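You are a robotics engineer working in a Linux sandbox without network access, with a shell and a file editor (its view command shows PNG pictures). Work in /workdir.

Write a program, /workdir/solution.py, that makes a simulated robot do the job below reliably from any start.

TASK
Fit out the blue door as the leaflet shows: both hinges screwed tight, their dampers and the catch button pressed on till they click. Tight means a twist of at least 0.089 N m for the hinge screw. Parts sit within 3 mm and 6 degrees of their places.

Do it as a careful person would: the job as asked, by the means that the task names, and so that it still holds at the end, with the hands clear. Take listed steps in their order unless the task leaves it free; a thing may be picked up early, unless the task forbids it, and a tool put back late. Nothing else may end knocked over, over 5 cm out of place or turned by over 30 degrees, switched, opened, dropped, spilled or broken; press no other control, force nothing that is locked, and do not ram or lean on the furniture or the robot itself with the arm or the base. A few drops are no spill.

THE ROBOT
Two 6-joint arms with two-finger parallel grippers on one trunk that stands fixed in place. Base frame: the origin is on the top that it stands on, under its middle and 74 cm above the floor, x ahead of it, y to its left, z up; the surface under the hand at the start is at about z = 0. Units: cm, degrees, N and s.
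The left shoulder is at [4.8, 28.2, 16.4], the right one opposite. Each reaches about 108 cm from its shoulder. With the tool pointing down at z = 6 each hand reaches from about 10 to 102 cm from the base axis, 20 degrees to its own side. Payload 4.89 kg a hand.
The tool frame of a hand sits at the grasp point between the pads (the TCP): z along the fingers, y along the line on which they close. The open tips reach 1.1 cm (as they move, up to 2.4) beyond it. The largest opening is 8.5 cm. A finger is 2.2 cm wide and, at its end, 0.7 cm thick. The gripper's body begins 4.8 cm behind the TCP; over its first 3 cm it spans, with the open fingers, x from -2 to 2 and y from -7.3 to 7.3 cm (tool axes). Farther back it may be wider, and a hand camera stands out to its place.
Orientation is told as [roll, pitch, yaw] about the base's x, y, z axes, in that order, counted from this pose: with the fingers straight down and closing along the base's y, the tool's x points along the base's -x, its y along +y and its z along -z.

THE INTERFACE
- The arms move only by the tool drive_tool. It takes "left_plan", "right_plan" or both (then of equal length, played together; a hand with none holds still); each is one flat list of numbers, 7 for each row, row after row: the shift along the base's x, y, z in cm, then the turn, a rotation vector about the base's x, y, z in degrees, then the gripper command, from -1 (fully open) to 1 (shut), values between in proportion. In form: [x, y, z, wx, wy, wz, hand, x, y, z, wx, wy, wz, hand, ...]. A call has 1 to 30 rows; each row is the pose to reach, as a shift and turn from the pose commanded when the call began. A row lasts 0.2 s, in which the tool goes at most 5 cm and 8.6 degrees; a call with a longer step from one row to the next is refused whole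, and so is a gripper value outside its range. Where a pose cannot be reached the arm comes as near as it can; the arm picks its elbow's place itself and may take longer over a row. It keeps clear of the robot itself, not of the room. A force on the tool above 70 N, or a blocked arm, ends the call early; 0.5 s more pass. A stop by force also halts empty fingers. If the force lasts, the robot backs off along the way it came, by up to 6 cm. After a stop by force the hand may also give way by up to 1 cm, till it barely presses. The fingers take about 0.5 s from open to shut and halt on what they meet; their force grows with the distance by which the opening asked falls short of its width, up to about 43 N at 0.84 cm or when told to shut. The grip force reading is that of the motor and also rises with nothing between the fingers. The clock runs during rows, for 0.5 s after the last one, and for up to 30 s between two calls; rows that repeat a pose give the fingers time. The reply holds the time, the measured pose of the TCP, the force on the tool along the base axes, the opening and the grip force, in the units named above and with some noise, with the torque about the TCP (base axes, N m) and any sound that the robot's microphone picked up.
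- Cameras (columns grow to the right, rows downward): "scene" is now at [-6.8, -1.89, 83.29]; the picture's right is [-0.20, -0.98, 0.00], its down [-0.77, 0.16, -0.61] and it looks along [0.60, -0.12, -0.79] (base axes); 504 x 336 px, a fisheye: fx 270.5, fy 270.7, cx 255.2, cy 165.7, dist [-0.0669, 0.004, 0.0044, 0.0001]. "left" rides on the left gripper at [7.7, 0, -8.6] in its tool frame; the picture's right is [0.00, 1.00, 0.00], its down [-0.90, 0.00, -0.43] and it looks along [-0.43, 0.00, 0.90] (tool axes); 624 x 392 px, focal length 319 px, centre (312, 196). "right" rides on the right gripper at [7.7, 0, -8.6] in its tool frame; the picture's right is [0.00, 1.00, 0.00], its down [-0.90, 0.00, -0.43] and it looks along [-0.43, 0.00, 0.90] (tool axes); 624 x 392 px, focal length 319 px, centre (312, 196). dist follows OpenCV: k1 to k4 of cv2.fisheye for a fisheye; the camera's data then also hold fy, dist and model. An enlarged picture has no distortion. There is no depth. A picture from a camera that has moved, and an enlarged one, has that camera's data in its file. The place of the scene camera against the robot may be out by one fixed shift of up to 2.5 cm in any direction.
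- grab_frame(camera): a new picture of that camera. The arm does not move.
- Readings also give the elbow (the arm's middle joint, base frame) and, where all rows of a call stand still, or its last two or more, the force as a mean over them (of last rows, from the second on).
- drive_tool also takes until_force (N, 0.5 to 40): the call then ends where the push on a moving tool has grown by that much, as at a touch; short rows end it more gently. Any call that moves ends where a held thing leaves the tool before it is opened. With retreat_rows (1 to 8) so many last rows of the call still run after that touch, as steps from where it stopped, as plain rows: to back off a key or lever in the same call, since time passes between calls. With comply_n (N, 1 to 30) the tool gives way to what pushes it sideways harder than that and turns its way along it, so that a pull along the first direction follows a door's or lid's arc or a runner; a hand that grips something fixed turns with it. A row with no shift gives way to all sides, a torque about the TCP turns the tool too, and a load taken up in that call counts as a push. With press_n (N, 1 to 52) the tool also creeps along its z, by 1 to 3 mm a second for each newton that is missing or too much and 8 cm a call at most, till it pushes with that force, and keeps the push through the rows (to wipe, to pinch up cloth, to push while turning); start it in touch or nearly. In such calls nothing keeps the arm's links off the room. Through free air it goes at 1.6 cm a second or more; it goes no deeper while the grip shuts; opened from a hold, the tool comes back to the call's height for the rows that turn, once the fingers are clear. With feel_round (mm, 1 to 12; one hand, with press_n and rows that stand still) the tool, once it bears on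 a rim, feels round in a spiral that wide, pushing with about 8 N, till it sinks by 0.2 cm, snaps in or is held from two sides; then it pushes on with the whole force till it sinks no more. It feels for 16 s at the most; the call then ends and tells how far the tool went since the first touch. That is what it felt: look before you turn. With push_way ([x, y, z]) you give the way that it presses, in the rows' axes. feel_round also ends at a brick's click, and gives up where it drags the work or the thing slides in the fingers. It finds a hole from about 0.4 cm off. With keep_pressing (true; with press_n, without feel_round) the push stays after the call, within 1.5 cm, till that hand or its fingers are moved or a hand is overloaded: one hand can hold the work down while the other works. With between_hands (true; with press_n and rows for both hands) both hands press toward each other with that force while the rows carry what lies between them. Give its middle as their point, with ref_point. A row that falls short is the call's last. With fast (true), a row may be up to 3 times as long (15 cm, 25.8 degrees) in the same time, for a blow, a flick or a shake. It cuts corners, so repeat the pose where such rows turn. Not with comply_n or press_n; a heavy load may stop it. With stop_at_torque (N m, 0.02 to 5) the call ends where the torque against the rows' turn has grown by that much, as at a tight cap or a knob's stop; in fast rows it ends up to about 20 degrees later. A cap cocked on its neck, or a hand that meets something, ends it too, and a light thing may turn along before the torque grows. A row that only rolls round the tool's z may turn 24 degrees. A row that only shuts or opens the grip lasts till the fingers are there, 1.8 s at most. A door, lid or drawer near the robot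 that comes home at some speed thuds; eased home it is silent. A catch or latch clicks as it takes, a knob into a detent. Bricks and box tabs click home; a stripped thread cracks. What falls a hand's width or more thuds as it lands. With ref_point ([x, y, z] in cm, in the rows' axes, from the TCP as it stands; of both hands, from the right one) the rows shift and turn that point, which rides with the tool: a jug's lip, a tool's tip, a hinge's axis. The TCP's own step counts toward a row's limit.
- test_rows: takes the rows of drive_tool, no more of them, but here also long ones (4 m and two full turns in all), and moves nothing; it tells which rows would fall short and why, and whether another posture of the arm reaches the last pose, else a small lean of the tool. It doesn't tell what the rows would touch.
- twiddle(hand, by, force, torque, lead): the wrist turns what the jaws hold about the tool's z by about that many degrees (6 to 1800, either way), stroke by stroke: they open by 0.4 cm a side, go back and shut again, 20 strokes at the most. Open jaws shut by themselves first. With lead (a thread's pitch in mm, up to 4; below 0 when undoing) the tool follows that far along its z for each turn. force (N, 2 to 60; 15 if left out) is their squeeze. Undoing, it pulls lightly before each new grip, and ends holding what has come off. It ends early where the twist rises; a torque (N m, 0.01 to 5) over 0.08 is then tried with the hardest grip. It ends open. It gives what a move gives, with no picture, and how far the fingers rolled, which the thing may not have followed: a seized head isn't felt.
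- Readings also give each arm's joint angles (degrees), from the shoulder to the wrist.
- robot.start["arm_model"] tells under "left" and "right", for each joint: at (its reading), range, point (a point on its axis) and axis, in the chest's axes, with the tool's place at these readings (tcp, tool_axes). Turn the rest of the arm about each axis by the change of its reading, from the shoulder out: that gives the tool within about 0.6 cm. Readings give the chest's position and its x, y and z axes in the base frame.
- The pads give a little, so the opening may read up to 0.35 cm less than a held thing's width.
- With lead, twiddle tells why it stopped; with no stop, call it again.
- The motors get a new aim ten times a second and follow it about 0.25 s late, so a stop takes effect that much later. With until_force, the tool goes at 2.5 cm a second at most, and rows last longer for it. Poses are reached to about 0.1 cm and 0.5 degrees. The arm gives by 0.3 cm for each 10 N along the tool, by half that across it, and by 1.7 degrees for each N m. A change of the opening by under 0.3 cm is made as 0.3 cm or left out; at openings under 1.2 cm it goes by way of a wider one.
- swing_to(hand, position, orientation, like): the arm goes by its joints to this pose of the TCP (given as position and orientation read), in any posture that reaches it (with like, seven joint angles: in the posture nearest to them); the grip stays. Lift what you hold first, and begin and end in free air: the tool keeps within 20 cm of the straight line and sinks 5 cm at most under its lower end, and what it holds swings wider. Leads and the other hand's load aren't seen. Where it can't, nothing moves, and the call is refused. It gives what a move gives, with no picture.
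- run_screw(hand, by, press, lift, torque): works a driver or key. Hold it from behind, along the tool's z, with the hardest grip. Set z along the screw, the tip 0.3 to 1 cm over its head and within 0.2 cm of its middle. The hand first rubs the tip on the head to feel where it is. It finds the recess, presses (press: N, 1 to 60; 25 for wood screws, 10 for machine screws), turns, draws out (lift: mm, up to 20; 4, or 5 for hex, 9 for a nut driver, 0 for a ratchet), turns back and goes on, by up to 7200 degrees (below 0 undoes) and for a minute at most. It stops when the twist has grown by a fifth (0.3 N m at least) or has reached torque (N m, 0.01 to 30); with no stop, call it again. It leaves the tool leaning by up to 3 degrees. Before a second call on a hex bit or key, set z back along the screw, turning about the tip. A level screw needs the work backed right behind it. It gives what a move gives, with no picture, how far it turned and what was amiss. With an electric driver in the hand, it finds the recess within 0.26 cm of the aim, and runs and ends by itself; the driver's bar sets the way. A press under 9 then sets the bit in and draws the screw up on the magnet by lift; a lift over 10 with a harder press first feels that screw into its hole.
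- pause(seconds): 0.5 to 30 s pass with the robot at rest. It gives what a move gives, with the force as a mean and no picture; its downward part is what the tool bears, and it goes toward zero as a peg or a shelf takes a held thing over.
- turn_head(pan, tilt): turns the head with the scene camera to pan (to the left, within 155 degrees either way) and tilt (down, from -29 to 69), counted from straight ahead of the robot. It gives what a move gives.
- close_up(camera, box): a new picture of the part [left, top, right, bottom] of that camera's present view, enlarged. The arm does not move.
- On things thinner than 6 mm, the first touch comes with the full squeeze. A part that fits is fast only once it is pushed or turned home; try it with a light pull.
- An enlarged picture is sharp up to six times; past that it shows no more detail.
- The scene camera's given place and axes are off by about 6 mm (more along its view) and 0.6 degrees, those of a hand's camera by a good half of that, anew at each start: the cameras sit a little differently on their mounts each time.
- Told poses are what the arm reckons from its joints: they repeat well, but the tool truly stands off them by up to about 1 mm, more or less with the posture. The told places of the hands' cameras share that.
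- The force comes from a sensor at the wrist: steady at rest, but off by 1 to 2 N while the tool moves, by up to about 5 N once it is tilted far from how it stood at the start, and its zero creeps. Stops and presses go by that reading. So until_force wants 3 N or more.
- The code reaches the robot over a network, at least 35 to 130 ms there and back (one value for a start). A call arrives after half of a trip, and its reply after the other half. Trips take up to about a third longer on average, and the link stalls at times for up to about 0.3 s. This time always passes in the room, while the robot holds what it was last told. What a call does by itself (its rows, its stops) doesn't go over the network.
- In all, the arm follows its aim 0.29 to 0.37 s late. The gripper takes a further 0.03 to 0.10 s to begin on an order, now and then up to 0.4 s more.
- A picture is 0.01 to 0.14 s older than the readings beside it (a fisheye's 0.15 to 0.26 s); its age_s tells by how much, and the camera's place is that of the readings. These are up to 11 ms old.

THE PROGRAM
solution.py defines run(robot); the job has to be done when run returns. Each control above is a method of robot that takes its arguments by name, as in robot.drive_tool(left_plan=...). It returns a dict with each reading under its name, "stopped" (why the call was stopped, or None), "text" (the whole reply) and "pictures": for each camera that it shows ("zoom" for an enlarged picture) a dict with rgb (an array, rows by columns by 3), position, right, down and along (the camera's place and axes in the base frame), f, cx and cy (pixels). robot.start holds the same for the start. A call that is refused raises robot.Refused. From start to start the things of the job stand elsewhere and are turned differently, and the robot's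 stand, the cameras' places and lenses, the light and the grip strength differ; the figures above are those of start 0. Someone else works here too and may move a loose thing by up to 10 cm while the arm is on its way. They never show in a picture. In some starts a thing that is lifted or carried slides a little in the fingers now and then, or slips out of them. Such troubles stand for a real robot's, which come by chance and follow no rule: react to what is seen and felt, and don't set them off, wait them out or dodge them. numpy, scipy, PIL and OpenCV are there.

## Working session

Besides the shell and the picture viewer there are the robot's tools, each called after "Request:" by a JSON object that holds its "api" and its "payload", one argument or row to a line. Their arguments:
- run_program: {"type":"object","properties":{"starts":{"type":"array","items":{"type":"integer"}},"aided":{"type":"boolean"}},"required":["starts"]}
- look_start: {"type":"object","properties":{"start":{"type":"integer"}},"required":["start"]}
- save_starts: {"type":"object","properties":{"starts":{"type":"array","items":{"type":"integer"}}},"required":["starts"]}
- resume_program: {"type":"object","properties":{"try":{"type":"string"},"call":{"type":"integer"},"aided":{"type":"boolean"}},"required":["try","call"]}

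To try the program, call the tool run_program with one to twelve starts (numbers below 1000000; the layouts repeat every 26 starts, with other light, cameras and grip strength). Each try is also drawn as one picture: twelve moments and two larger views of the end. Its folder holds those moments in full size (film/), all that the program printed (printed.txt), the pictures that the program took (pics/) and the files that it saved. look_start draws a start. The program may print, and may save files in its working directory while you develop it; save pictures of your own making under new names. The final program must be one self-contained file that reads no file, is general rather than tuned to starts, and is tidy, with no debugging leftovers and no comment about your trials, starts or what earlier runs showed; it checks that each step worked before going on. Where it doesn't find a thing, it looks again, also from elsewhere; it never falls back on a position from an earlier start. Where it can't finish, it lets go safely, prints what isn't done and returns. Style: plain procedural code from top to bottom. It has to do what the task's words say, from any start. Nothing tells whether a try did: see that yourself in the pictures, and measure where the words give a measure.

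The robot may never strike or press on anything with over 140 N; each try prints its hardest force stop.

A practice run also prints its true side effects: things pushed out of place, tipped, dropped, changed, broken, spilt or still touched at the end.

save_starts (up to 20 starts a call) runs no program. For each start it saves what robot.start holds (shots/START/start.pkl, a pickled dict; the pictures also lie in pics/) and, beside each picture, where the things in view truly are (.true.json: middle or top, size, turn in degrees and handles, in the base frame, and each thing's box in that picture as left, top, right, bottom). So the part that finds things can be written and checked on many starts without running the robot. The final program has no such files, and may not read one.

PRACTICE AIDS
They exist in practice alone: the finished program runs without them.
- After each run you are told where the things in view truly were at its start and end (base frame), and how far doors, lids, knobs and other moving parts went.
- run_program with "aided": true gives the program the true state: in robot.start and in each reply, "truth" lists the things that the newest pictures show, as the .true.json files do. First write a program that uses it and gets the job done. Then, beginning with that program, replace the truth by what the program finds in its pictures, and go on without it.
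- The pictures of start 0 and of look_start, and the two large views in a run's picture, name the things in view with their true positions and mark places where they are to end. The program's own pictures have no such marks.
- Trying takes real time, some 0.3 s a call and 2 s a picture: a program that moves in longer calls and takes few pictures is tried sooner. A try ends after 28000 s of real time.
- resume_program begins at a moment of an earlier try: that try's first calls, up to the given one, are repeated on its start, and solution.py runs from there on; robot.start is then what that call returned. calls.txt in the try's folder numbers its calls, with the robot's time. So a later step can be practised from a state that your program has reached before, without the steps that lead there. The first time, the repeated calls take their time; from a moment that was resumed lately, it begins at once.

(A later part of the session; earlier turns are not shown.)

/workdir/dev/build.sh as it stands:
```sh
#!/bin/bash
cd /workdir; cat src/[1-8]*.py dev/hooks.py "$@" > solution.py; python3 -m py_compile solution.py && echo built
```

```bash
cd /workdir && sed -n '179,200p;254,345p' runs/060_start222/log.txt | grep -v "^   view" | sed -E 's/ Tq \[[^]]*\]//; s/ +/ /g' | cut -c1-200 | grep -vE "^[0-9]+ see_" ; ls runs/060_start222 | grep ^ck | head -8 | tr '\n' ' '; cat dev/t_route.py; cat dev/resume.py
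```

```text
SETBACK set_in
203 lay_hinge l t 241.0 n 4 p [27.39 49.79 8.99] o [18.3, -9.3, -137.1] F [-1.4, -0.5, 0.1] w 1.49 g 45.3 J [-73 -35 0 150 98 79 150] | 
204 lay_hinge l t 243.3 n 4 p [27.37 49.79 12.02] o [18.3, -9.3, -137.1] F [-1.1, -0.9, 0.0] w 1.49 g 46.0 J [-73 -38 0 146 91 79 150] | 
205 lay_hinge l t 245.1 n 4 p [27.36 49.78 14.99] o [18.3, -9.3, -137.1] F [-0.5, -0.8, 0.0] w 1.49 g 46.2 J [-73 -40 0 142 85 79 150] | 
206 lay_hinge l t 246.9 n 4 p [27.39 49.77 18. ] o [18.3, -9.3, -137.1] F [-1.0, -0.5, 0.5] w 1.49 g 45.5 J [-73 -41 0 138 80 79 150] | 
207 lay_hinge l t 252.2 n 23 {'until_force': 4} p [27.31 49.81 15.53] o [18.3, -9.3, -137.1] F [-0.6, -0.9, 0.6] w 1.49 g 45.4 J [-73 -40 0 142 84 79 149] | 
208 lay_hinge l t 257.6 n 23 {'until_force': 4} p [27.33 49.79 13.08] o [18.3, -9.3, -137.1] F [-1.0, -0.9, 0.7] w 1.49 g 45.8 J [-73 -39 0 145 89 79 150] | 
209 lay_hinge l t 263.1 n 24 {'until_force': 4} p [27.35 49.84 10.56] o [18.3, -9.3, -137.1] F [-0.9, -0.7, 0.5] w 1.49 g 45.8 J [-73 -37 0 148 94 79 150] | 
210 lay_hinge l t 268.7 n 24 {'until_force': 4} p [27.35 49.8 7.98] o [18.3, -9.3, -137.1] F [-1.1, -0.7, 0.5] w 1.49 g 46.2 J [-73 -34 0 151 100 79 150] | 
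211 lay_hinge l t 274.0 n 23 {'until_force': 4} p [27.27 49.78 5.64] o [18.3, -9.3, -137.1] F [-1.1, -0.2, 0.6] w 1.49 g 45.7 J [-73 -31 0 154 106 79 149] | 
212 lay_hinge l t 278.4 n 24 {'until_force': 4} p [27.37 49.84 3.64] o [18.3, -9.3, -137.1] F [-1.3, 0.0, 2.0] w 1.49 g 45.7 J [-73 -26 0 156 113 79 150] | stopped in row 19 (left hand): the force on 
213 lay_hinge l t 279.9 n 3 p [27.37 49.84 3.64] o [18.3, -9.3, -137.1] F [-1.3, -0.5, 1.5] w 2.21 g 0.2 J [-73 -26 0 156 113 79 150] | 
214 lay_hinge l t 281.5 n 4 p [27.39 49.81 6.7 ] o [18.3, -9.3, -137.1] F [-1.0, -0.9, 1.0] w 2.21 g 0.1 J [-73 -32 0 153 104 79 150] | 
CHECKPOINT 214 hinge real 319 cpu 36
located hinge [30.559 29.691 2.403] from [30.564 29.695 2.441] tilt 0.0 share 0.59
SETBACK set_in
273 lay_hinge l t 385.2 n 4 p [27.38 49.99 9.15] o [12.5, -10.0, -136.5] F [-0.8, -0.4, -0.4] w 1.49 g 45.6 J [-67 -34 0 149 101 82 156] | 
274 lay_hinge l t 387.4 n 4 p [27.41 49.99 12.16] o [12.5, -10.0, -136.5] F [-0.8, -0.6, -0.2] w 1.49 g 46.2 J [-67 -37 0 146 95 82 156] | 
275 lay_hinge l t 389.3 n 4 p [27.37 49.99 15.18] o [12.5, -10.0, -136.5] F [-0.7, -0.4, -0.5] w 1.49 g 46.2 J [-67 -38 0 142 89 82 156] | 
276 lay_hinge l t 391.1 n 4 p [27.39 50. 18.19] o [12.5, -10.0, -136.5] F [-0.9, -0.8, -0.2] w 1.49 g 45.5 J [-67 -40 0 137 84 82 156] | 
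277 lay_hinge l t 396.6 n 24 {'until_force': 4} p [27.39 49.97 15.59] o [12.5, -10.0, -136.5] F [-1.1, -0.4, 0.1] w 1.49 g 46.1 J [-67 -39 0 141 88 82 156] | 
278 lay_hinge l t 402.0 n 23 {'until_force': 4} p [27.4 50.01 13.23] o [12.5, -10.0, -136.5] F [-0.8, -0.6, 0.5] w 1.49 g 45.5 J [-67 -37 0 144 93 82 156] | 
279 lay_hinge l t 407.5 n 24 {'until_force': 4} p [27.41 49.97 10.66] o [12.5, -10.0, -136.5] F [-0.8, -0.2, 0.3] w 1.49 g 46.2 J [-67 -35 0 147 98 82 156] | 
280 lay_hinge l t 412.9 n 23 {'until_force': 4} p [27.34 50.08 8.13] o [12.5, -10.0, -136.5] F [-1.2, -0.5, 0.5] w 1.49 g 45.7 J [-67 -32 0 150 104 82 156] | 
281 lay_hinge l t 418.2 n 23 {'until_force': 4} p [27.36 49.99 5.66] o [12.5, -10.0, -136.5] F [-0.9, -0.4, 0.1] w 1.49 g 45.8 J [-67 -29 0 154 110 82 156] | 
282 lay_hinge l t 422.6 n 23 {'until_force': 4} p [27.41 50.02 3.71] o [12.5, -10.0, -136.5] F [-0.9, -0.5, 1.2] w 1.49 g 45.8 J [-67 -25 0 156 116 82 156] | stopped in row 19 (left hand): the force o
283 lay_hinge l t 424.1 n 3 p [27.41 50.02 3.71] o [12.5, -10.0, -136.5] F [-0.6, -0.2, 1.1] w 2.21 g 0.0 J [-67 -25 0 156 116 82 156] | 
284 lay_hinge l t 425.7 n 4 p [27.37 49.96 6.71] o [12.5, -10.0, -136.5] F [-1.0, -0.5, 0.7] w 2.21 g 0.0 J [-67 -31 0 152 108 82 156] | 
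CHECKPOINT 284 hinge real 511 cpu 59
located hinge [27.135 48.722 1.039] from [27.058 48.868 1.151] tilt 18.0 share 0.64
PLAN hinge {'cost': -1.52, 'contact': [-0.0, -0.0, 2.0], 'width': 1.4, 'opening': 2.4, 'up': [-0.05, 0.05, 1.0], 'rough': False, 'gap': 0.6, 'hand': 'left', 'direct': True} 11.0
296 take_hinge l t 449.5 n 3 p [36.38 40.19 13.08] o [0.1, 25.1, -90.1] F [0.5, -0.4, -1.0] w 2.47 g 0.1 J [ -2 -17 0 142 126 115 -93] | 
298 take_hinge l t 452.8 n 12 p [31.57 45.36 9.35] o [5.2, 3.9, -16.0] F [0.8, -0.3, 0.0] w 2.47 g 0.0 J [-32 -29 0 150 123 96 -48] | 
299 take_hinge l t 455.9 n 12 p [27.66 49.66 6.19] o [-3.5, 10.0, 44.9] F [-0.1, -0.8, 0.6] w 2.47 g 0.0 J [-57 -27 0 152 114 89 -12] | 
hover [-0.031 -0.072 0. ] 0.1 share 0.72
301 take_hinge l t 457.4 n 3 p [27.59 49.6 5.48] o [-3.5, 10.0, 44.9] F [-0.5, -0.7, 0.5] w 2.47 g 0.0 J [-57 -26 0 153 116 89 -12] | 
302 take_hinge l t 461.7 n 18 {'until_force': 5} p [27.8 49.55 3.65] o [-3.5, 10.0, 44.9] F [-0.2, -0.6, 0.2] w 2.47 g 0.0 J [-57 -22 0 155 122 89 -12] | 
303 take_hinge l t 463.3 n 3 p [27.8 49.55 3.66] o [-3.5, 10.0, 44.9] F [-0.1, -0.7, 0.4] w 1.51 g 46.3 J [-57 -22 0 155 122 89 -12] | 
304 take_hinge l t 464.8 n 4 p [27.71 49.6 6.11] o [-3.5, 10.0, 44.9] F [-0.1, -0.3, -0.8] w 1.51 g 45.6 J [-57 -27 0 152 115 89 -12] | 
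306 set_hinge l t 469.5 n 19 p [52.72 -2.38 8.38] o [0.4, -7.8, 2.4] F [-0.2, -0.1, -0.4] w 1.49 g 45.9 J [ 34 27 0 99 132 95 36] | 
wide [-0.02 0.014] yaw 2.22 share 0.92
track door [-0.018 0.006 0.001] [0.0] share 0.71
load hinge [0.004 0.006 0.003] [-2.341 -0.441 1.174] share 0.69 plain 0.67
310 set_hinge l t 472.4 n 4 p [49.2 -2.39 7.92] o [-2.2, -7.4, 2.0] F [-0.1, -0.6, -0.1] w 1.49 g 45.7 J [ 34 24 0 105 136 93 36] | 
311 set_hinge l t 473.7 n 3 p [49.19 -2.38 6.47] o [-2.2, -7.4, 2.0] F [-0.4, 0.0, -0.2] w 1.49 g 45.8 J [ 34 25 0 106 138 93 36] | 
312 set_hinge l t 477.8 n 19 {'until_force': 6} p [49.24 -2.41 4.94] o [-1.9, -7.2, 1.9] F [-0.2, -0.4, 1.5] w 1.49 g 45.7 J [ 34 27 0 106 140 93 36] | stopped in row 17 (left hand): the force on the 
entry [0. 0. 0.] [ 0.033 -0.026 0.067]
313 set_hinge l t 479.3 n 3 p [49.24 -2.4 4.94] o [-2.4, -7.3, 2.0] F [-0.9, 0.0, 0.8] w 2.21 g 0.0 J [ 34 27 0 106 140 92 36] | 
314 set_hinge l t 480.8 n 4 p [49.25 -2.42 7.98] o [-2.4, -7.3, 2.0] F [-0.8, 0.0, -0.1] w 2.21 g 0.1 J [ 34 24 0 105 136 92 36] | 
CHECKPOINT 314 fast real 584 cpu 65
316 check_hinge l t 483.1 n 7 p [58.43 8.87 18.53] o [-0.4, 25.6, 1.9] F [1.0, -0.5, -1.2] w 2.21 g 0.1 J [17 31 0 71 78 82 17] | 
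319 check_hinge l t 485.6 n 8 p [44.87 -2.39 23. ] o [-0.5, -14.7, 2.0] F [-0.9, 0.1, 0.6] w 2.21 g 0.1 J [ 40 10 0 101 122 99 41] | 
322 check_hinge l t 487.9 n 7 p [ 58.72 -14.07 18.59] o [-0.3, 23.9, 1.9] F [0.7, -0.4, -0.7] w 2.21 g 0.0 J [32 53 0 34 67 76 32] | 
wide [-0.38 0.257] yaw 2.40 share 0.83
track door [-0.031 -0.008 -0.058] [0.0] share 0.70
measured hinge [0.063 0.007 0.055] [-0.163 -0.105 -0.429] share 0.63
CHECKPOINT 324 screw real 596 cpu 67
326 check_hinge l t 493.9 n 17 p [54.81 17.15 22.41] o [-0.6, -11.4, -88.0] F [-0.7, -0.6, 0.3] w 2.21 g 0.1 J [ 8 5 0 104 110 79 -80] | 
329 check_hinge l t 496.4 n 8 p [34.89 8.89 19.64] o [-0.1, 10.0, -87.9] F [0.4, 0.1, -0.1] w 2.21 g 0.1 J [ 36 -1 0 113 105 98 -52] | 
332 check_hinge l t 498.9 n 8 p [54.64 1.76 18.14] o [-0.1, 34.4, -88.0] F [0.8, 0.2, -1.5] w 2.21 g 0.1 J [ 37 35 0 68 80 116 -45] | 
wide [-0.308 0.004] yaw 2.31 share 0.78
track door [ 0.036 0.032 -0.005] [0.0] share 0.72
measured hinge [-0.01 -0.07 0.102] [-0.235 -0.082 0.427] share 0.60
located screw [ 35.812 -28.355 1.257] from [ 35.805 -28.366 1.257] tilt 79.0 share 0.40
track screw board [0. 0. 0.] [] share 0.00
PLAN screw {'cost': -1.55, 'contact': [0.0, 0.0, 2.18], 'width': 0.88, 'opening': 1.88, 'up': [0.0, 0.0, 1.0], 'rough': False, 'gap': 0.57, 'hand': 'right', 'direct': False} 0.0
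346 take_screw r t 550.6 n 3 p [ 45.61 -32.75 7.49] o [-0.1, 34.3, -0.4] F [-0.9, -0.5, 0.0] w 1.92 g 0.1 J [ -5 18 0 110 93 92 -4] | 
348 take_screw r t 554.5 n 15 p [ 35.57 -28.77 6.07] o [-0.2, 0.0, 62.2] F [0.7, -0.1, 0.0] w 1.92 g 0.0 J [ 0 -11 0 146 136 90 -62] | 
hover [ 0.02 -0.042 0. ] 1.6 share 0.45
350 take_screw r t 555.9 n 3 p [ 35.55 -28.79 5.33] o [-0.1, 0.0, 63.7] F [0.1, -0.2, -0.2] w 1.92 g 0.0 J [ 0 -10 0 147 138 90 -64] | 
351 take_screw r t 560.0 n 17 {'until_force': 5} p [ 35.6 -28.86 3.53] o [-0.1, 0.0, 63.7] F [0.1, 0.7, -0.2] w 1.92 g 0.0 J [ 0 -6 0 148 142 90 -64] | 
352 take_screw r t 561.6 n 3 p [ 35.6 -28.86 3.53] o [-0.1, 0.0, 63.7] F [0.3, -0.2, 0.1] w 0.89 g 45.0 J [ 0 -6 0 148 142 90 -64] | 
353 take_screw r t 563.1 n 4 p [ 35.63 -28.86 6.05] o [-0.1, 0.0, 63.7] F [0.2, 0.0, -0.1] w 0.89 g 46.1 J [ 0 -11 0 146 136 90 -64] | 

355 lay_screw r t 566.6 n 13 p [32.02 -1.14 6.11] o [0.2, 0.0, 109.3] F [0.8, -0.7, 0.0] w 0.89 g 45.8 J [ 41 12 0 123 135 90 -68] | 
356 lay_screw r t 570.6 n 24 {'until_force': 4} p [32.07 -1.14 4.43] o [0.1, 0.0, 109.3] F [0.1, -0.1, 0.6] w 0.89 g 46.1 J [ 41 14 0 124 138 90 -68] | stopped in row 17 (right hand): the force on the
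357 lay_screw r t 572.0 n 3 p [32.07 -1.15 4.43] o [0.2, 0.0, 109.3] F [0.0, -0.4, 0.2] w 1.56 g 0.1 J [ 41 14 0 124 138 90 -68] | 
358 lay_screw r t 573.5 n 4 p [32.05 -1.12 7.41] o [0.1, 0.0, 109.3] F [0.1, -0.3, -0.6] w 1.56 g 0.1 J [ 41 11 0 122 133 90 -68] | 
CHECKPOINT 358 screw real 787 cpu 105
ck0182_hinge.pkl ck0214_hinge.pkl ck0242_fast.pkl ck0252_hinge.pkl ck0284_hinge.pkl ck0314_fast.pkl ck0324_screw.pkl ck0358_screw.pkl import sys,re
exec(open('/workdir/dev/lib.py').read())
def logline(r,n):
    for l in open('/workdir/runs/%s/log.txt'%r):
        m=re.match(r'(\d+) (\w*) (\w) t (\S+) n (\d+) (.*?)p \[(.*?)\] o \[(.*?)\] F \[(.*?)\] Tq \[(.*?)\] w (\S+) g (\S+) J \[(.*?)\]',l)
        if m and int(m[1])==n:
            hand={'l':'left','r':'right'}[m[3]]
            T=pose(Rotation.from_euler('xyz',eval(m[8]),degrees=True).as_matrix()@DOWN,np.array(m[7].split(),float))
            return hand,T,np.array(m[13].split(),float),float(m[11])
def setat(r,n):
    hand,T,J,w=logline(r,n); state['aim'][hand]=T; state['reply'][hand+'_joint angles']=J; state['opening'][hand]=w; return hand
def allowed(hand,poses): return True
def why(hand,poses):
    tall = [placed(s, t["pose"]) for t in state["things"] if t["kind"] == "leaflet" for s in t["shape"]["solids"]]
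    joints = reading(hand, "joint angles"); limits = np.array(state["robot"].start["arm_model"][hand]["range"])
    for i,P in enumerate(poses):
        joints=solve_joints(hand,P,joints)
        if joints is None: print(i,'no ik'); return
        trunk, forearm, wrist, ends = arm_lines(hand, joints); links = np.vstack([forearm, wrist[:12]])
        if not posture_is_clear(hand,joints,tall,1.5):
            print(i,len(poses),P[:3,3],joints.round(),'tw %.1f te %.1f z %.1f other %.1f pole %.1f leaf %.1f'%(apart(trunk, wrist),apart(trunk, ends),links[:, 2].min(),apart(state["resting"][OTHER[hand]], np.vstack([forearm, wrist, ends])),np.linalg.norm(np.vstack([trunk, links, ends])[:, :2] - POLE, axis=1).min(),min((links @ s["planes"][:, :3].T + s["planes"][:, 3]).max(1).min() for s in tall))); return
    print('ok')
if __name__=='__main__':
    r,ck,n0,n1,kind,step=sys.argv[1],sys.argv[2],int(sys.argv[3]),int(sys.argv[4]),sys.argv[5],int(sys.argv[6])
    loadck(glob.glob('/workdir/runs/%s/ck%04d*'%(r,int(ck)))[0])
    state["tried"]=[]; hand=setat(r,n0); _,T,_,_=logline(r,n1)
    part=min(loose(kind),key=lambda p:np.linalg.norm(p['pose'][:3,3]-T[:3,3])); place=STEPS[step][1]
    g=plan(part,entries(kind,place)); print(g['tool'][:3,3],lean_and_twist(g['tool'][:3,:3]),g['direct'])
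    setat(r,n1); forget(part); part['held']=g['held']; state['load'][hand]=part; state['opening'][hand]=0
    print(reading(hand,'joint angles'),np.array(state["robot"].start["arm_model"][hand]["range"]).T)
    end=best_place(part,g,entries(kind,place),hand,0.1)
    print('end',end is not None)
    if end:
        E=end[1][0]@inverse(part['held']); H=shift(3.5 * Z - 3.5 * unit(E[:3, 0] * [1, 1, 0])) @ E
        print(H[:3,3],lean_and_twist(H[:3,:3]),list(windings(hand,H)))
        A=state['aim'][hand]
        for lw in windings(hand,H):
            for h in (8,22,HIGH):
                up,over=raised(A,h),raised(H,h)
                why(hand,line(A,up)+line(up,over,lw)+line(over,H))
                first, last = (pose(E[:3, :3], [40, 10 * SIDE[hand], E[2, 3]]) for E in (up, over))
                why(hand,line(A,up)+line(up, first) + line(first, last, lw) + line(last, over)+line(over,H))
        print(route(hand,H,end[1][-1]@inverse(part['held'])) is not None)
# usage: resume.py checkpoint.pkl  -> builds solution.py that goes on from that checkpoint (call number in its name)
import sys, base64, zlib, subprocess
blob = base64.b85encode(zlib.compress(open(sys.argv[1], 'rb').read(), 9)).decode()
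extra = open(sys.argv[2]).read() if len(sys.argv) > 2 else ''
open('/tmp/res.py', 'w').write('''
import base64, zlib
BLOB = %r
class Proxy:
    def __init__(self, robot, start): self.__dict__.update(r=robot, start=start)
    def __getattr__(self, n): return getattr(self.r, n)
def restore(robot):
    d, extra = pickle.loads(zlib.decompress(base64.b85decode(BLOB)))
    start = d.pop("start")
    state.update(d); state.update(robot=Proxy(robot, start))
    for t in state["things"]: t["shape"] = SHAPES[t["kind"]]
    state["reply"] = robot.start if "left_position" in robot.start else state.get("last")
    if isinstance(state["lost"], bool): state["lost"] = tool("right")[:3, 3] if state["lost"] else None
    state.setdefault("tried", [])
    return extra
def run(robot):
    extra = restore(robot)
    if "part" in extra:
        if settle(**extra):
            attach(extra["part"], seat_at(extra["part"]["kind"], extra["place"])); state["step"] = state.get("step", 0) + 1
    steps = list(STEPS)[state.get("step", len(fitted())):][:LIMIT]
    while steps and do_step(*steps[0]):
        print(steps[0][0], "done", state["reply"]["clock"])
        steps.pop(0); state["step"] = state.get("step", 0) + 1
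    for hand in SIDE: park(hand)
    checkpoint("end")
    print("Not done:", [s[0] for s in steps])
LIMIT = 13
''' % blob + extra)
subprocess.run(['/workdir/dev/build.sh', '/tmp/res.py'])
```

```bash
cd /workdir && OMP_NUM_THREADS=1 timeout 500 python3 dev/t_route.py 060_start222 182 192 202 hinge 0 2>&1 | tail -20
```

```text
[27.846 49.307  3.686] (array([-19.57 ,  -5.643,   0.   ]), np.float64(-135.55771758514305)) True
[-73. -31.   0. 154. 106.  79. 150.] [[-170.  -95.    0.    2.  -66. -170. -175.]
 [ 170.  112.    0.  164.  273.  170.  175.]]
end True
[44.921 14.409  8.377] (array([ 0.328, -8.244,  0.   ]), np.float64(-177.71884595935103)) [1]
8 55 [30.045 44.424  8.057] [-58. -38.   0. 153. 105.  76. 104.] tw 16.5 te 18.5 z 31.1 other 38.4 pole 14.0 leaf 35.8
2 68 [29.691 42.531  8.   ] [-58. -39.   0. 154. 101.  75. 165.] tw 15.4 te 17.5 z 30.7 other 38.2 pole 13.2 leaf 35.8
6 61 [28.392 47.759 22.   ] [-68. -43.   0. 133.  75.  78. 132.] tw 20.7 te 14.7 z 44.8 other 33.8 pole 14.4 leaf 43.6
4 74 [28.545 46.145 22.   ] [-66. -44.   0. 133.  74.  77. 156.] tw 20.2 te 14.1 z 44.7 other 34.0 pole 13.1 leaf 43.4
12 68 [29.053 46.425 35.   ] [-64. -41.   0. 113.  59.  77. 121.] tw 29.2 te 22.2 z 48.7 other 35.6 pole 14.1 leaf 49.4
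9 81 [29.691 42.531 35.   ] [-58. -42.   0. 114.  58.  75. 165.] tw 28.8 te 21.9 z 48.0 other 37.2 pole 11.5 leaf 48.8
False
```

```bash
cd /workdir && cp -r src dev/src_060 && cat > dev/final.sh <<'EOF'
#!/bin/bash
cd /workdir; cat src/[0-8]*.py | grep -v '# DEV$' > solution.py; python3 -m py_compile solution.py && echo "final built"
EOF
chmod +x dev/final.sh && cat > src/0head.py <<'EOF'
"""Fit out the blue door: two hinges, four screws, two dampers and the catch button, in the leaflet's order.

The hands' cameras find the door and the parts by laying models of them on the edges in the pictures.
Each part is looked at, picked up, measured in the fingers and set in by touch. The screws are turned
tight between the fingertips and tested; the dampers and the button are pressed on till they click.

Lengths are in cm and angles in degrees. A pose is a 4 x 4 matrix, in the base frame unless told otherwise.
"""
EOF
sed -i 's/src\/\[1-8\]/src\/[0-8]/' dev/build.sh && dev/final.sh && wc -l solution.py && grep -nE "DEV|note\(|tag\(|checkpoint|record\(|pickle|open\(|truth" solution.py; python3 -m pyflakes solution.py 2>&1 | head; python3 - <<'EOF'
import ast,re,collections
src=open('/workdir/solution.py').read(); t=ast.parse(src)
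names=collections.Counter(n.id for n in ast.walk(t) if isinstance(n,ast.Name) and isinstance(n.ctx,ast.Load))
top=[]
for n in t.body:
    if isinstance(n,ast.FunctionDef): top.append(n.name)
    elif isinstance(n,ast.Assign): top+=[m.id for tg in n.targets for m in ast.walk(tg) if isinstance(m,ast.Name)]
print('unused top',[n for n in top if not names[n]], 'dups',[n for n,c in collections.Counter(top).items() if c>1])
for f in ast.walk(t):
    if isinstance(f,ast.FunctionDef):
        st={n.id for n in ast.walk(f) if isinstance(n,ast.Name) and isinstance(n.ctx,ast.Store)}|{a.arg for a in f.args.args}
        ld={n.id for n in ast.walk(f) if isinstance(n,ast.Name) and isinstance(n.ctx,ast.Load)}
        if st-ld-{'_'}: print(f.name,'unused',st-ld-{'_'})
        if st&set(top): print(f.name,'shadows',st&set(top))
L=[len(l) for l in src.split('\n')]
print([(k,sum(l>k for l in L)) for k in (100,120,130,140,150,160)])
for i,l in enumerate(src.split('\n')):
    if len(l)>140: print(i+1,len(l),l)
print([f.name for f in t.body if isinstance(f,ast.FunctionDef) and not ast.get_docstring(f) and len(f.body)>2])
EOF
```

```text
final built
1619 solution.py
python3.13: No module named pyflakes
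unused top ['run'] dups []
edge_strength shadows {'line', 'along'}
call shadows {'line'}
allowed shadows {'plan'}
rows shadows {'plan'}
calibrate unused {'share'}
attitudes shadows {'roll'}
edge_maps shadows {'along'}
locate unused {'share'}
holds shadows {'upright'}
[(100, 215), (120, 94), (130, 53), (140, 27), (150, 7), (160, 2)]
266 153     x, share = align([(model, v, lambda x, view: inverse(view["camera"]) @ moved(x)) for v in views], np.array(spread)[free], reaches, 0.7 * reaches[-1])
294 153               rims=[circle(1.49, 0.2), circle(0.305, 1.68, 6.6)] + [circle(r, z, *h[:2]) for h in FLANGE_HOLES for r, z in ((0.35, 0.21), (0.28, 0.13))],
313 149 DRIVER = shape([apply(spin(-90 * X), lathe((1.3, -0.8), (1.8, 1.8), (1.8, 4.2), (1.0, 5.0))) + 1.65 * Z, block((-0.4, 0.4), (-4.8, -0.8), (0, 1.6))])
321 147 PARTS = {"hinge": (2, [2.72, 0, 0.25], 6.0), "damper": (2, [-0.45, 0, 0.95], 3.2), "button": (1, [0, 0, 0], 2.4), "screw": (4, [0, 0, -0.38], 2.0)}
492 144     gaps = (apart(trunk, wrist) - 14.6, apart(trunk, ends) - 12.4, apart(state["resting"][OTHER[hand]], np.vstack([forearm, wrist, ends])) - 17,
494 147     return min(gaps) > -slack and links[:, 2].min() > 11 and all((links @ s["planes"][:, :3].T + s["planes"][:, 3]).max(1).min() > 9 for s in tall)
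604 141     """Go slowly to T, making up for how far the fingertips stand off their aim, and stop at a touch. Returns how far short of T they are."""
730 141     for spot, yaw, azimuth, tilt, distance in ((near, 0, 0, 0, 20), (near, -85, 95, 16, 17), (near, -140, 40, 18, 17), (far, -85, 60, 5, 20),
731 148                                                (far, 0, 180, 30, 18), (far, 85, 265, 25, 18), (near, 85, 200, 20, 17), (BUTTON_HOLE, 0, 0, 12, 20)):
809 142         inner, outer = (stencil((2 * half + 1,) * 2, [apply(spin(yaw * Z), s["points"])[:, 1::-1] / CELL + half for s in m["solids"]], margin)
824 145         return max(((T @ spin(yaw * Z), fit(marks, T @ spin(yaw * Z), views, flat(0.3), [0.7, 0.5])[1]) for yaw in (0, 180)), key=lambda f: f[1])
888 145         return [np.eye(3), turn(180 * Y)] + [turn(yaw * Z) @ turn(tilt * Y) for tilt in (25, 55, 79, 100, 130, 155) for yaw in range(0, 360, 18)]
900 148         maps.append(np.pad(cv2.GaussianBlur(cv2.dilate(np.float32(strength ** 2 / (strength ** 2 + 0.05 ** 2)), np.ones((3, 3))), (0, 0), 1.2), 40))
970 149         return [(T, [x, 0, 1.1], Y, 1.4, 0, (x - 3.2) / 8) for x in (3.2, 4.2, 5.4)] + [(T, [-0.5, y, 0.1], X, 1.8, 0.3, ROUGH) for y in (2.9, -2.9)]
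994 170         choices = [(flip, pitch, part_off * leeway) for flip, pitch, part_off in itertools.product((1, -1), pitches, (0, 0.5, -0.5, 0.8, -0.8, 1, -1) if leeway else (0,))
1006 150             found += [{"cost": cost + 3 * (depths[0] - depth) + abs(choices[i][1]) / 100 + choices[i][2] ** 2 / 3 - 2 * gap - slack + 0.03 / gap ** 2,
1018 145     return any(all(follow(hand, line(state["aim"][hand], above, winding, 2.0) + [T], False) for T in poses) for winding in windings(hand, above))
1052 153     return max((apply(door()["pose"], [-4.5, y * SIDE[hand], 0]) for y in (6, -6, 10)), key=lambda p: min([np.linalg.norm(p - q) for q in others] + [7]))
1058 145     tilts = {"screw": {0: 0, LYING: 1, 100: 3, 120: 5}, "button": {0: 0, 90: 2, 105: 4}, "damper": {0: 0, 90: 2, -90: 2}, "hinge": {17: 0}}[kind]
1130 148     sights = [(t["shape"], v, lambda x, view, i=i: inverse(view["camera"]) @ moved(x, i)) for i, t in enumerate(things) for v in screened(views, t)]
1151 147     T, share = fit(HINGE, hinge["pose"], screened(views, hinge), flat(0.08, 1.5), [0.3, 0.2, 0.12, 0.08, 0.06], hinge["pose"] @ shift(DAMPER_SEAT))
1226 154             part = min(loose(kind), key=lambda p: min([g["cost"] for g in grasps(p)] + [99]) + 3 * p.get("setbacks", 0) - 8 * over_door(p["pose"][:2, 3]))
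1361 167     play(hand, [shift(-0.17 * Z) @ axis @ spin(-a * Z) @ inverse(axis) @ state["aim"][hand] for a in np.clip(np.arange(-14, STARTING_TURN + 21, 7), 0, STARTING_TURN)])
1411 153         T, share = max((refit(kind, S @ nudge([0, 0, z, 0, 0, a]), views, [0.1, 0.1, 0.15, 2, 2, 2]) for z in heights for a in yaws), key=lambda f: f[1])
1429 146     """Feel for the flange with the fingers on either side of a screw's head. Returns the point where they touch; None if they don't get there."""
1466 142     """Turn a screw in short strokes till the fingers slide round its head, and test the twist that it then stands. Tells whether it is tight.
1539 141         arc = [door()["pose"] @ shift(cup) @ spin(a * Z) @ pose(facing(0), [4.2, 0, 0.8 + tip_length(1.4)]) for a in np.linspace(yaw, 0, 12)]
['pose', 'block', 'set_fingers', 'run']
```

```bash
cd /workdir && cp solution.py dev/final_pre.py && awk 'length>130 && !/# DEV$/ {print FILENAME":"FNR":"$0}' src/[0-8]*.py | sed 's/^src\///'
```

```text
1vis.py:70:    corners = np.array([[x, y, z] for x in (xs[0] + r, xs[1] - r) for y in (ys[0] + r, ys[1] - r) for z in (zs[0] + r, zs[1] - r)])
1vis.py:169:        normals.append(-np.sign(np.sum(planes @ seen.mean(0))) * planes[i, :2] / np.linalg.norm(planes[i, :2], axis=1, keepdims=True))
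1vis.py:258:    x, share = align([(model, v, lambda x, view: inverse(view["camera"]) @ moved(x)) for v in views], np.array(spread)[free], reaches, 0.7 * reaches[-1])
2models.py:22:              rims=[circle(1.49, 0.2), circle(0.305, 1.68, 6.6)] + [circle(r, z, *h[:2]) for h in FLANGE_HOLES for r, z in ((0.35, 0.21), (0.28, 0.13))],
2models.py:34:BUTTON = shape([lathe((1.0, 0), (1.0, 0.81), (0.91, 0.9)), lathe((0.41, -1.0), (0.49, -0.92), (0.49, 0))], rims=[circle(0.755, 0.96)])
2models.py:40:SCREW_BOARD = shape([BOARD, block((7.9, 10.1), (-6.35, 6.35), (BOARD_TOP, 1.5)), lathe((1.15, BOARD_TOP), (1.15, 2.0), x=2.0, y=5.55)])
2models.py:41:DRIVER = shape([apply(spin(-90 * X), lathe((1.3, -0.8), (1.8, 1.8), (1.8, 4.2), (1.0, 5.0))) + 1.65 * Z, block((-0.4, 0.4), (-4.8, -0.8), (0, 1.6))])
2models.py:43:LEAFLET = shape([np.array([[x, y, z] for x, z in ((0, 0), (0, 0.4), (14.5, 26.8), (19.3, 26.8), (19.3, 0)) for y in (-21, 21)], float)])
2models.py:49:PARTS = {"hinge": (2, [2.72, 0, 0.25], 6.0), "damper": (2, [-0.45, 0, 0.95], 3.2), "button": (1, [0, 0, 0], 2.4), "screw": (4, [0, 0, -0.38], 2.0)}
3arm.py:17:FINGER_SKIN = np.vstack([skin(block((-1.1, 1.1), (0, 0.75), (-1.5, 0)), 0.3), skin(PAD, 0.6), skin(KNUCKLE, 0.5), skin(LINKS, 1.5)])
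3arm.py:31:        state["clicks"] += any(line.startswith("heard") and ("snap" in line or "click" in line) for line in reply["text"].split("\n"))
3arm.py:171:    gaps = (apart(trunk, wrist) - 14.6, apart(trunk, ends) - 12.4, apart(state["resting"][OTHER[hand]], np.vstack([forearm, wrist, ends])) - 17,
3arm.py:173:    return min(gaps) > -slack and links[:, 2].min() > 11 and all((links @ s["planes"][:, :3].T + s["planes"][:, 3]).max(1).min() > 9 for s in tall)
3arm.py:182:    return [pose(turn(lean_a + s * (lean_b - lean_a)) @ turn((twist_a + s * twist) * Z) @ DOWN, A[:3, 3] + s * (B[:3, 3] - A[:3, 3]))
3arm.py:215:    """Poses that take the hand up, across and down to T clear of everything, so that it can go on to then; None if there are none."""
3arm.py:223:        for detour, height in itertools.product((None, (40, 10 * SIDE[hand]), (40, 45 * SIDE[hand])), (0, 6, 8, 11, 15, 22, HIGH)):
3arm.py:252:    reply = call("drive_tool", **{hand + "_plan": rows(state["aim"][hand], poses, state["opening"][hand]).ravel().tolist()}, **options)
3arm.py:283:    """Go slowly to T, making up for how far the fingertips stand off their aim, and stop at a touch. Returns how far short of T they are."""
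3arm.py:299:    return bool(play(hand, [shift(-sink * s * Z) @ start @ spin(-degrees * s * Z) for s in np.arange(1, n + 1) / n], **options)["stopped"])
4look.py:26:        bodies = [placed(solid(f), to_camera @ view["tool"]) for part in (PAD, KNUCKLE, LINKS) for f in both_fingers(part, view["opening"])]
4look.py:55:    walls = [placed(s, t["pose"]) for t in state["things"] if t["kind"] in ("door", "driver", "leaflet") for s in t["shape"]["solids"]]
4look.py:82:    for spot, yaw, azimuth, tilt, distance in ((near, 0, 0, 0, 20), (near, -85, 95, 16, 17), (near, -140, 40, 18, 17), (far, -85, 60, 5, 20),
4look.py:83:                                               (far, 0, 180, 30, 18), (far, 85, 265, 25, 18), (near, 85, 200, 20, 17), (BUTTON_HOLE, 0, 0, 12, 20)):
5find.py:14:    table = {hand: np.median([v["tones"][::8, ::8, channel] for v in views if v["hand"] == hand]) for hand in {v["hand"] for v in views}}
5find.py:52:        inner, outer = (stencil((2 * half + 1,) * 2, [apply(spin(yaw * Z), s["points"])[:, 1::-1] / CELL + half for s in m["solids"]], margin)
5find.py:67:        return max(((T @ spin(yaw * Z), fit(marks, T @ spin(yaw * Z), views, flat(0.3), [0.7, 0.5])[1]) for yaw in (0, 180)), key=lambda f: f[1])
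6locate.py:7:        return [np.eye(3), turn(180 * Y)] + [turn(yaw * Z) @ turn(tilt * Y) for tilt in (25, 55, 79, 100, 130, 155) for yaw in range(0, 360, 18)]
6locate.py:8:    leans = [np.eye(3)] + [turn(22 * turn(way * Z) @ X) for way in range(0, 360, 60)] + [turn(roll * X) for roll in (90, 180, 270)]
6locate.py:19:        maps.append(np.pad(cv2.GaussianBlur(cv2.dilate(np.float32(strength ** 2 / (strength ** 2 + 0.05 ** 2)), np.ones((3, 3))), (0, 0), 1.2), 40))
7grip.py:24:        return [(T, [x, 0, 1.1], Y, 1.4, 0, (x - 3.2) / 8) for x in (3.2, 4.2, 5.4)] + [(T, [-0.5, y, 0.1], X, 1.8, 0.3, ROUGH) for y in (2.9, -2.9)]
7grip.py:48:        choices = [(flip, pitch, part_off * leeway) for flip, pitch, part_off in itertools.product((1, -1), pitches, (0, 0.5, -0.5, 0.8, -0.8, 1, -1) if leeway else (0,))
7grip.py:56:        keep = np.flatnonzero((room > 0.07) & (clearance(shut, [placed(s, T, 0.03) for s in part["shape"]["solids"]], 0.1) > -0.03))
7grip.py:60:            found += [{"cost": cost + 3 * (depths[0] - depth) + abs(choices[i][1]) / 100 + choices[i][2] ** 2 / 3 - 2 * gap - slack + 0.03 / gap ** 2,
7grip.py:72:    return any(all(follow(hand, line(state["aim"][hand], above, winding, 2.0) + [T], False) for T in poses) for winding in windings(hand, above))
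7grip.py:86:    gaps = clearance(clouds_at(np.concatenate([poses for _, poses in ends]), cloud), obstacles(part), 0.6).reshape(len(ends), -1).min(1)
7grip.py:88:    return next(((cost, poses) for cost, poses in ranked[:12] if cost < limit and in_reach(hand, [P @ back for P in poses])), None)
7grip.py:106:    return max((apply(door()["pose"], [-4.5, y * SIDE[hand], 0]) for y in (6, -6, 10)), key=lambda p: min([np.linalg.norm(p - q) for q in others] + [7]))
7grip.py:112:    tilts = {"screw": {0: 0, LYING: 1, 100: 3, 120: 5}, "button": {0: 0, 90: 2, 105: 4}, "damper": {0: 0, 90: 2, -90: 2}, "hinge": {17: 0}}[kind]
7grip.py:113:    ways = [(turn(tilt * (Y if kind == "hinge" else -X)), cost) for tilt, cost in tilts.items()] + [(holds(part)[0][0][:3, :3], 8)]
8job.py:50:    sights = [(t["shape"], v, lambda x, view, i=i: inverse(view["camera"]) @ moved(x, i)) for i, t in enumerate(things) for v in screened(views, t)]
8job.py:62:    """Follow the door, first in a wide picture, which tells how it is turned and whether it has slid far, and then in the close ones."""
8job.py:63:    T, share = fit(DOOR, door()["pose"], screened([snap(hand, point, 20)], door()), flat(0.5, 1), [1.2, 0.8, 0.5, 0.35, 0.25], shift(point))
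8job.py:73:    T, share = fit(HINGE, hinge["pose"], screened(views, hinge), flat(0.08, 1.5), [0.3, 0.2, 0.12, 0.08, 0.06], hinge["pose"] @ shift(DAMPER_SEAT))
8job.py:152:            part = min(loose(kind), key=lambda p: min([g["cost"] for g in grasps(p)] + [99]) + 3 * p.get("setbacks", 0) - 8 * over_door(p["pose"][:2, 3]))
8job.py:210:        if width > 0.25 and (grasp["rough"] or abs(width - grasp["width"]) < 0.25) and not (part.get("was set") and resists(hand, free)):
8job.py:294:    play(hand, [shift(-0.17 * Z) @ axis @ spin(-a * Z) @ inverse(axis) @ state["aim"][hand] for a in np.clip(np.arange(-14, STARTING_TURN + 21, 7), 0, STARTING_TURN)])
8job.py:338:    """Look at a part on its seat, near one of these heights and turns. Returns its pose against the seat; None if it isn't there."""
8job.py:348:        T, share = max((refit(kind, S @ nudge([0, 0, z, 0, 0, a]), views, [0.1, 0.1, 0.15, 2, 2, 2]) for z in heights for a in yaws), key=lambda f: f[1])
8job.py:367:    """Feel for the flange with the fingers on either side of a screw's head. Returns the point where they touch; None if they don't get there."""
8job.py:378:    """Spin a screw in between the fingertips, in long strokes that pass over the hinge's knuckle, till its head is nearly down."""
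8job.py:393:    """Bring the tool to T at just the right height. The arm doesn't follow a tiny step, so each further try starts from higher up."""
8job.py:407:    """Turn a screw in short strokes till the fingers slide round its head, and test the twist that it then stands. Tells whether it is tight.
8job.py:484:        arc = [door()["pose"] @ shift(cup) @ spin(a * Z) @ pose(facing(0), [4.2, 0, 0.8 + tip_length(1.4)]) for a in np.linspace(yaw, 0, 12)]
```

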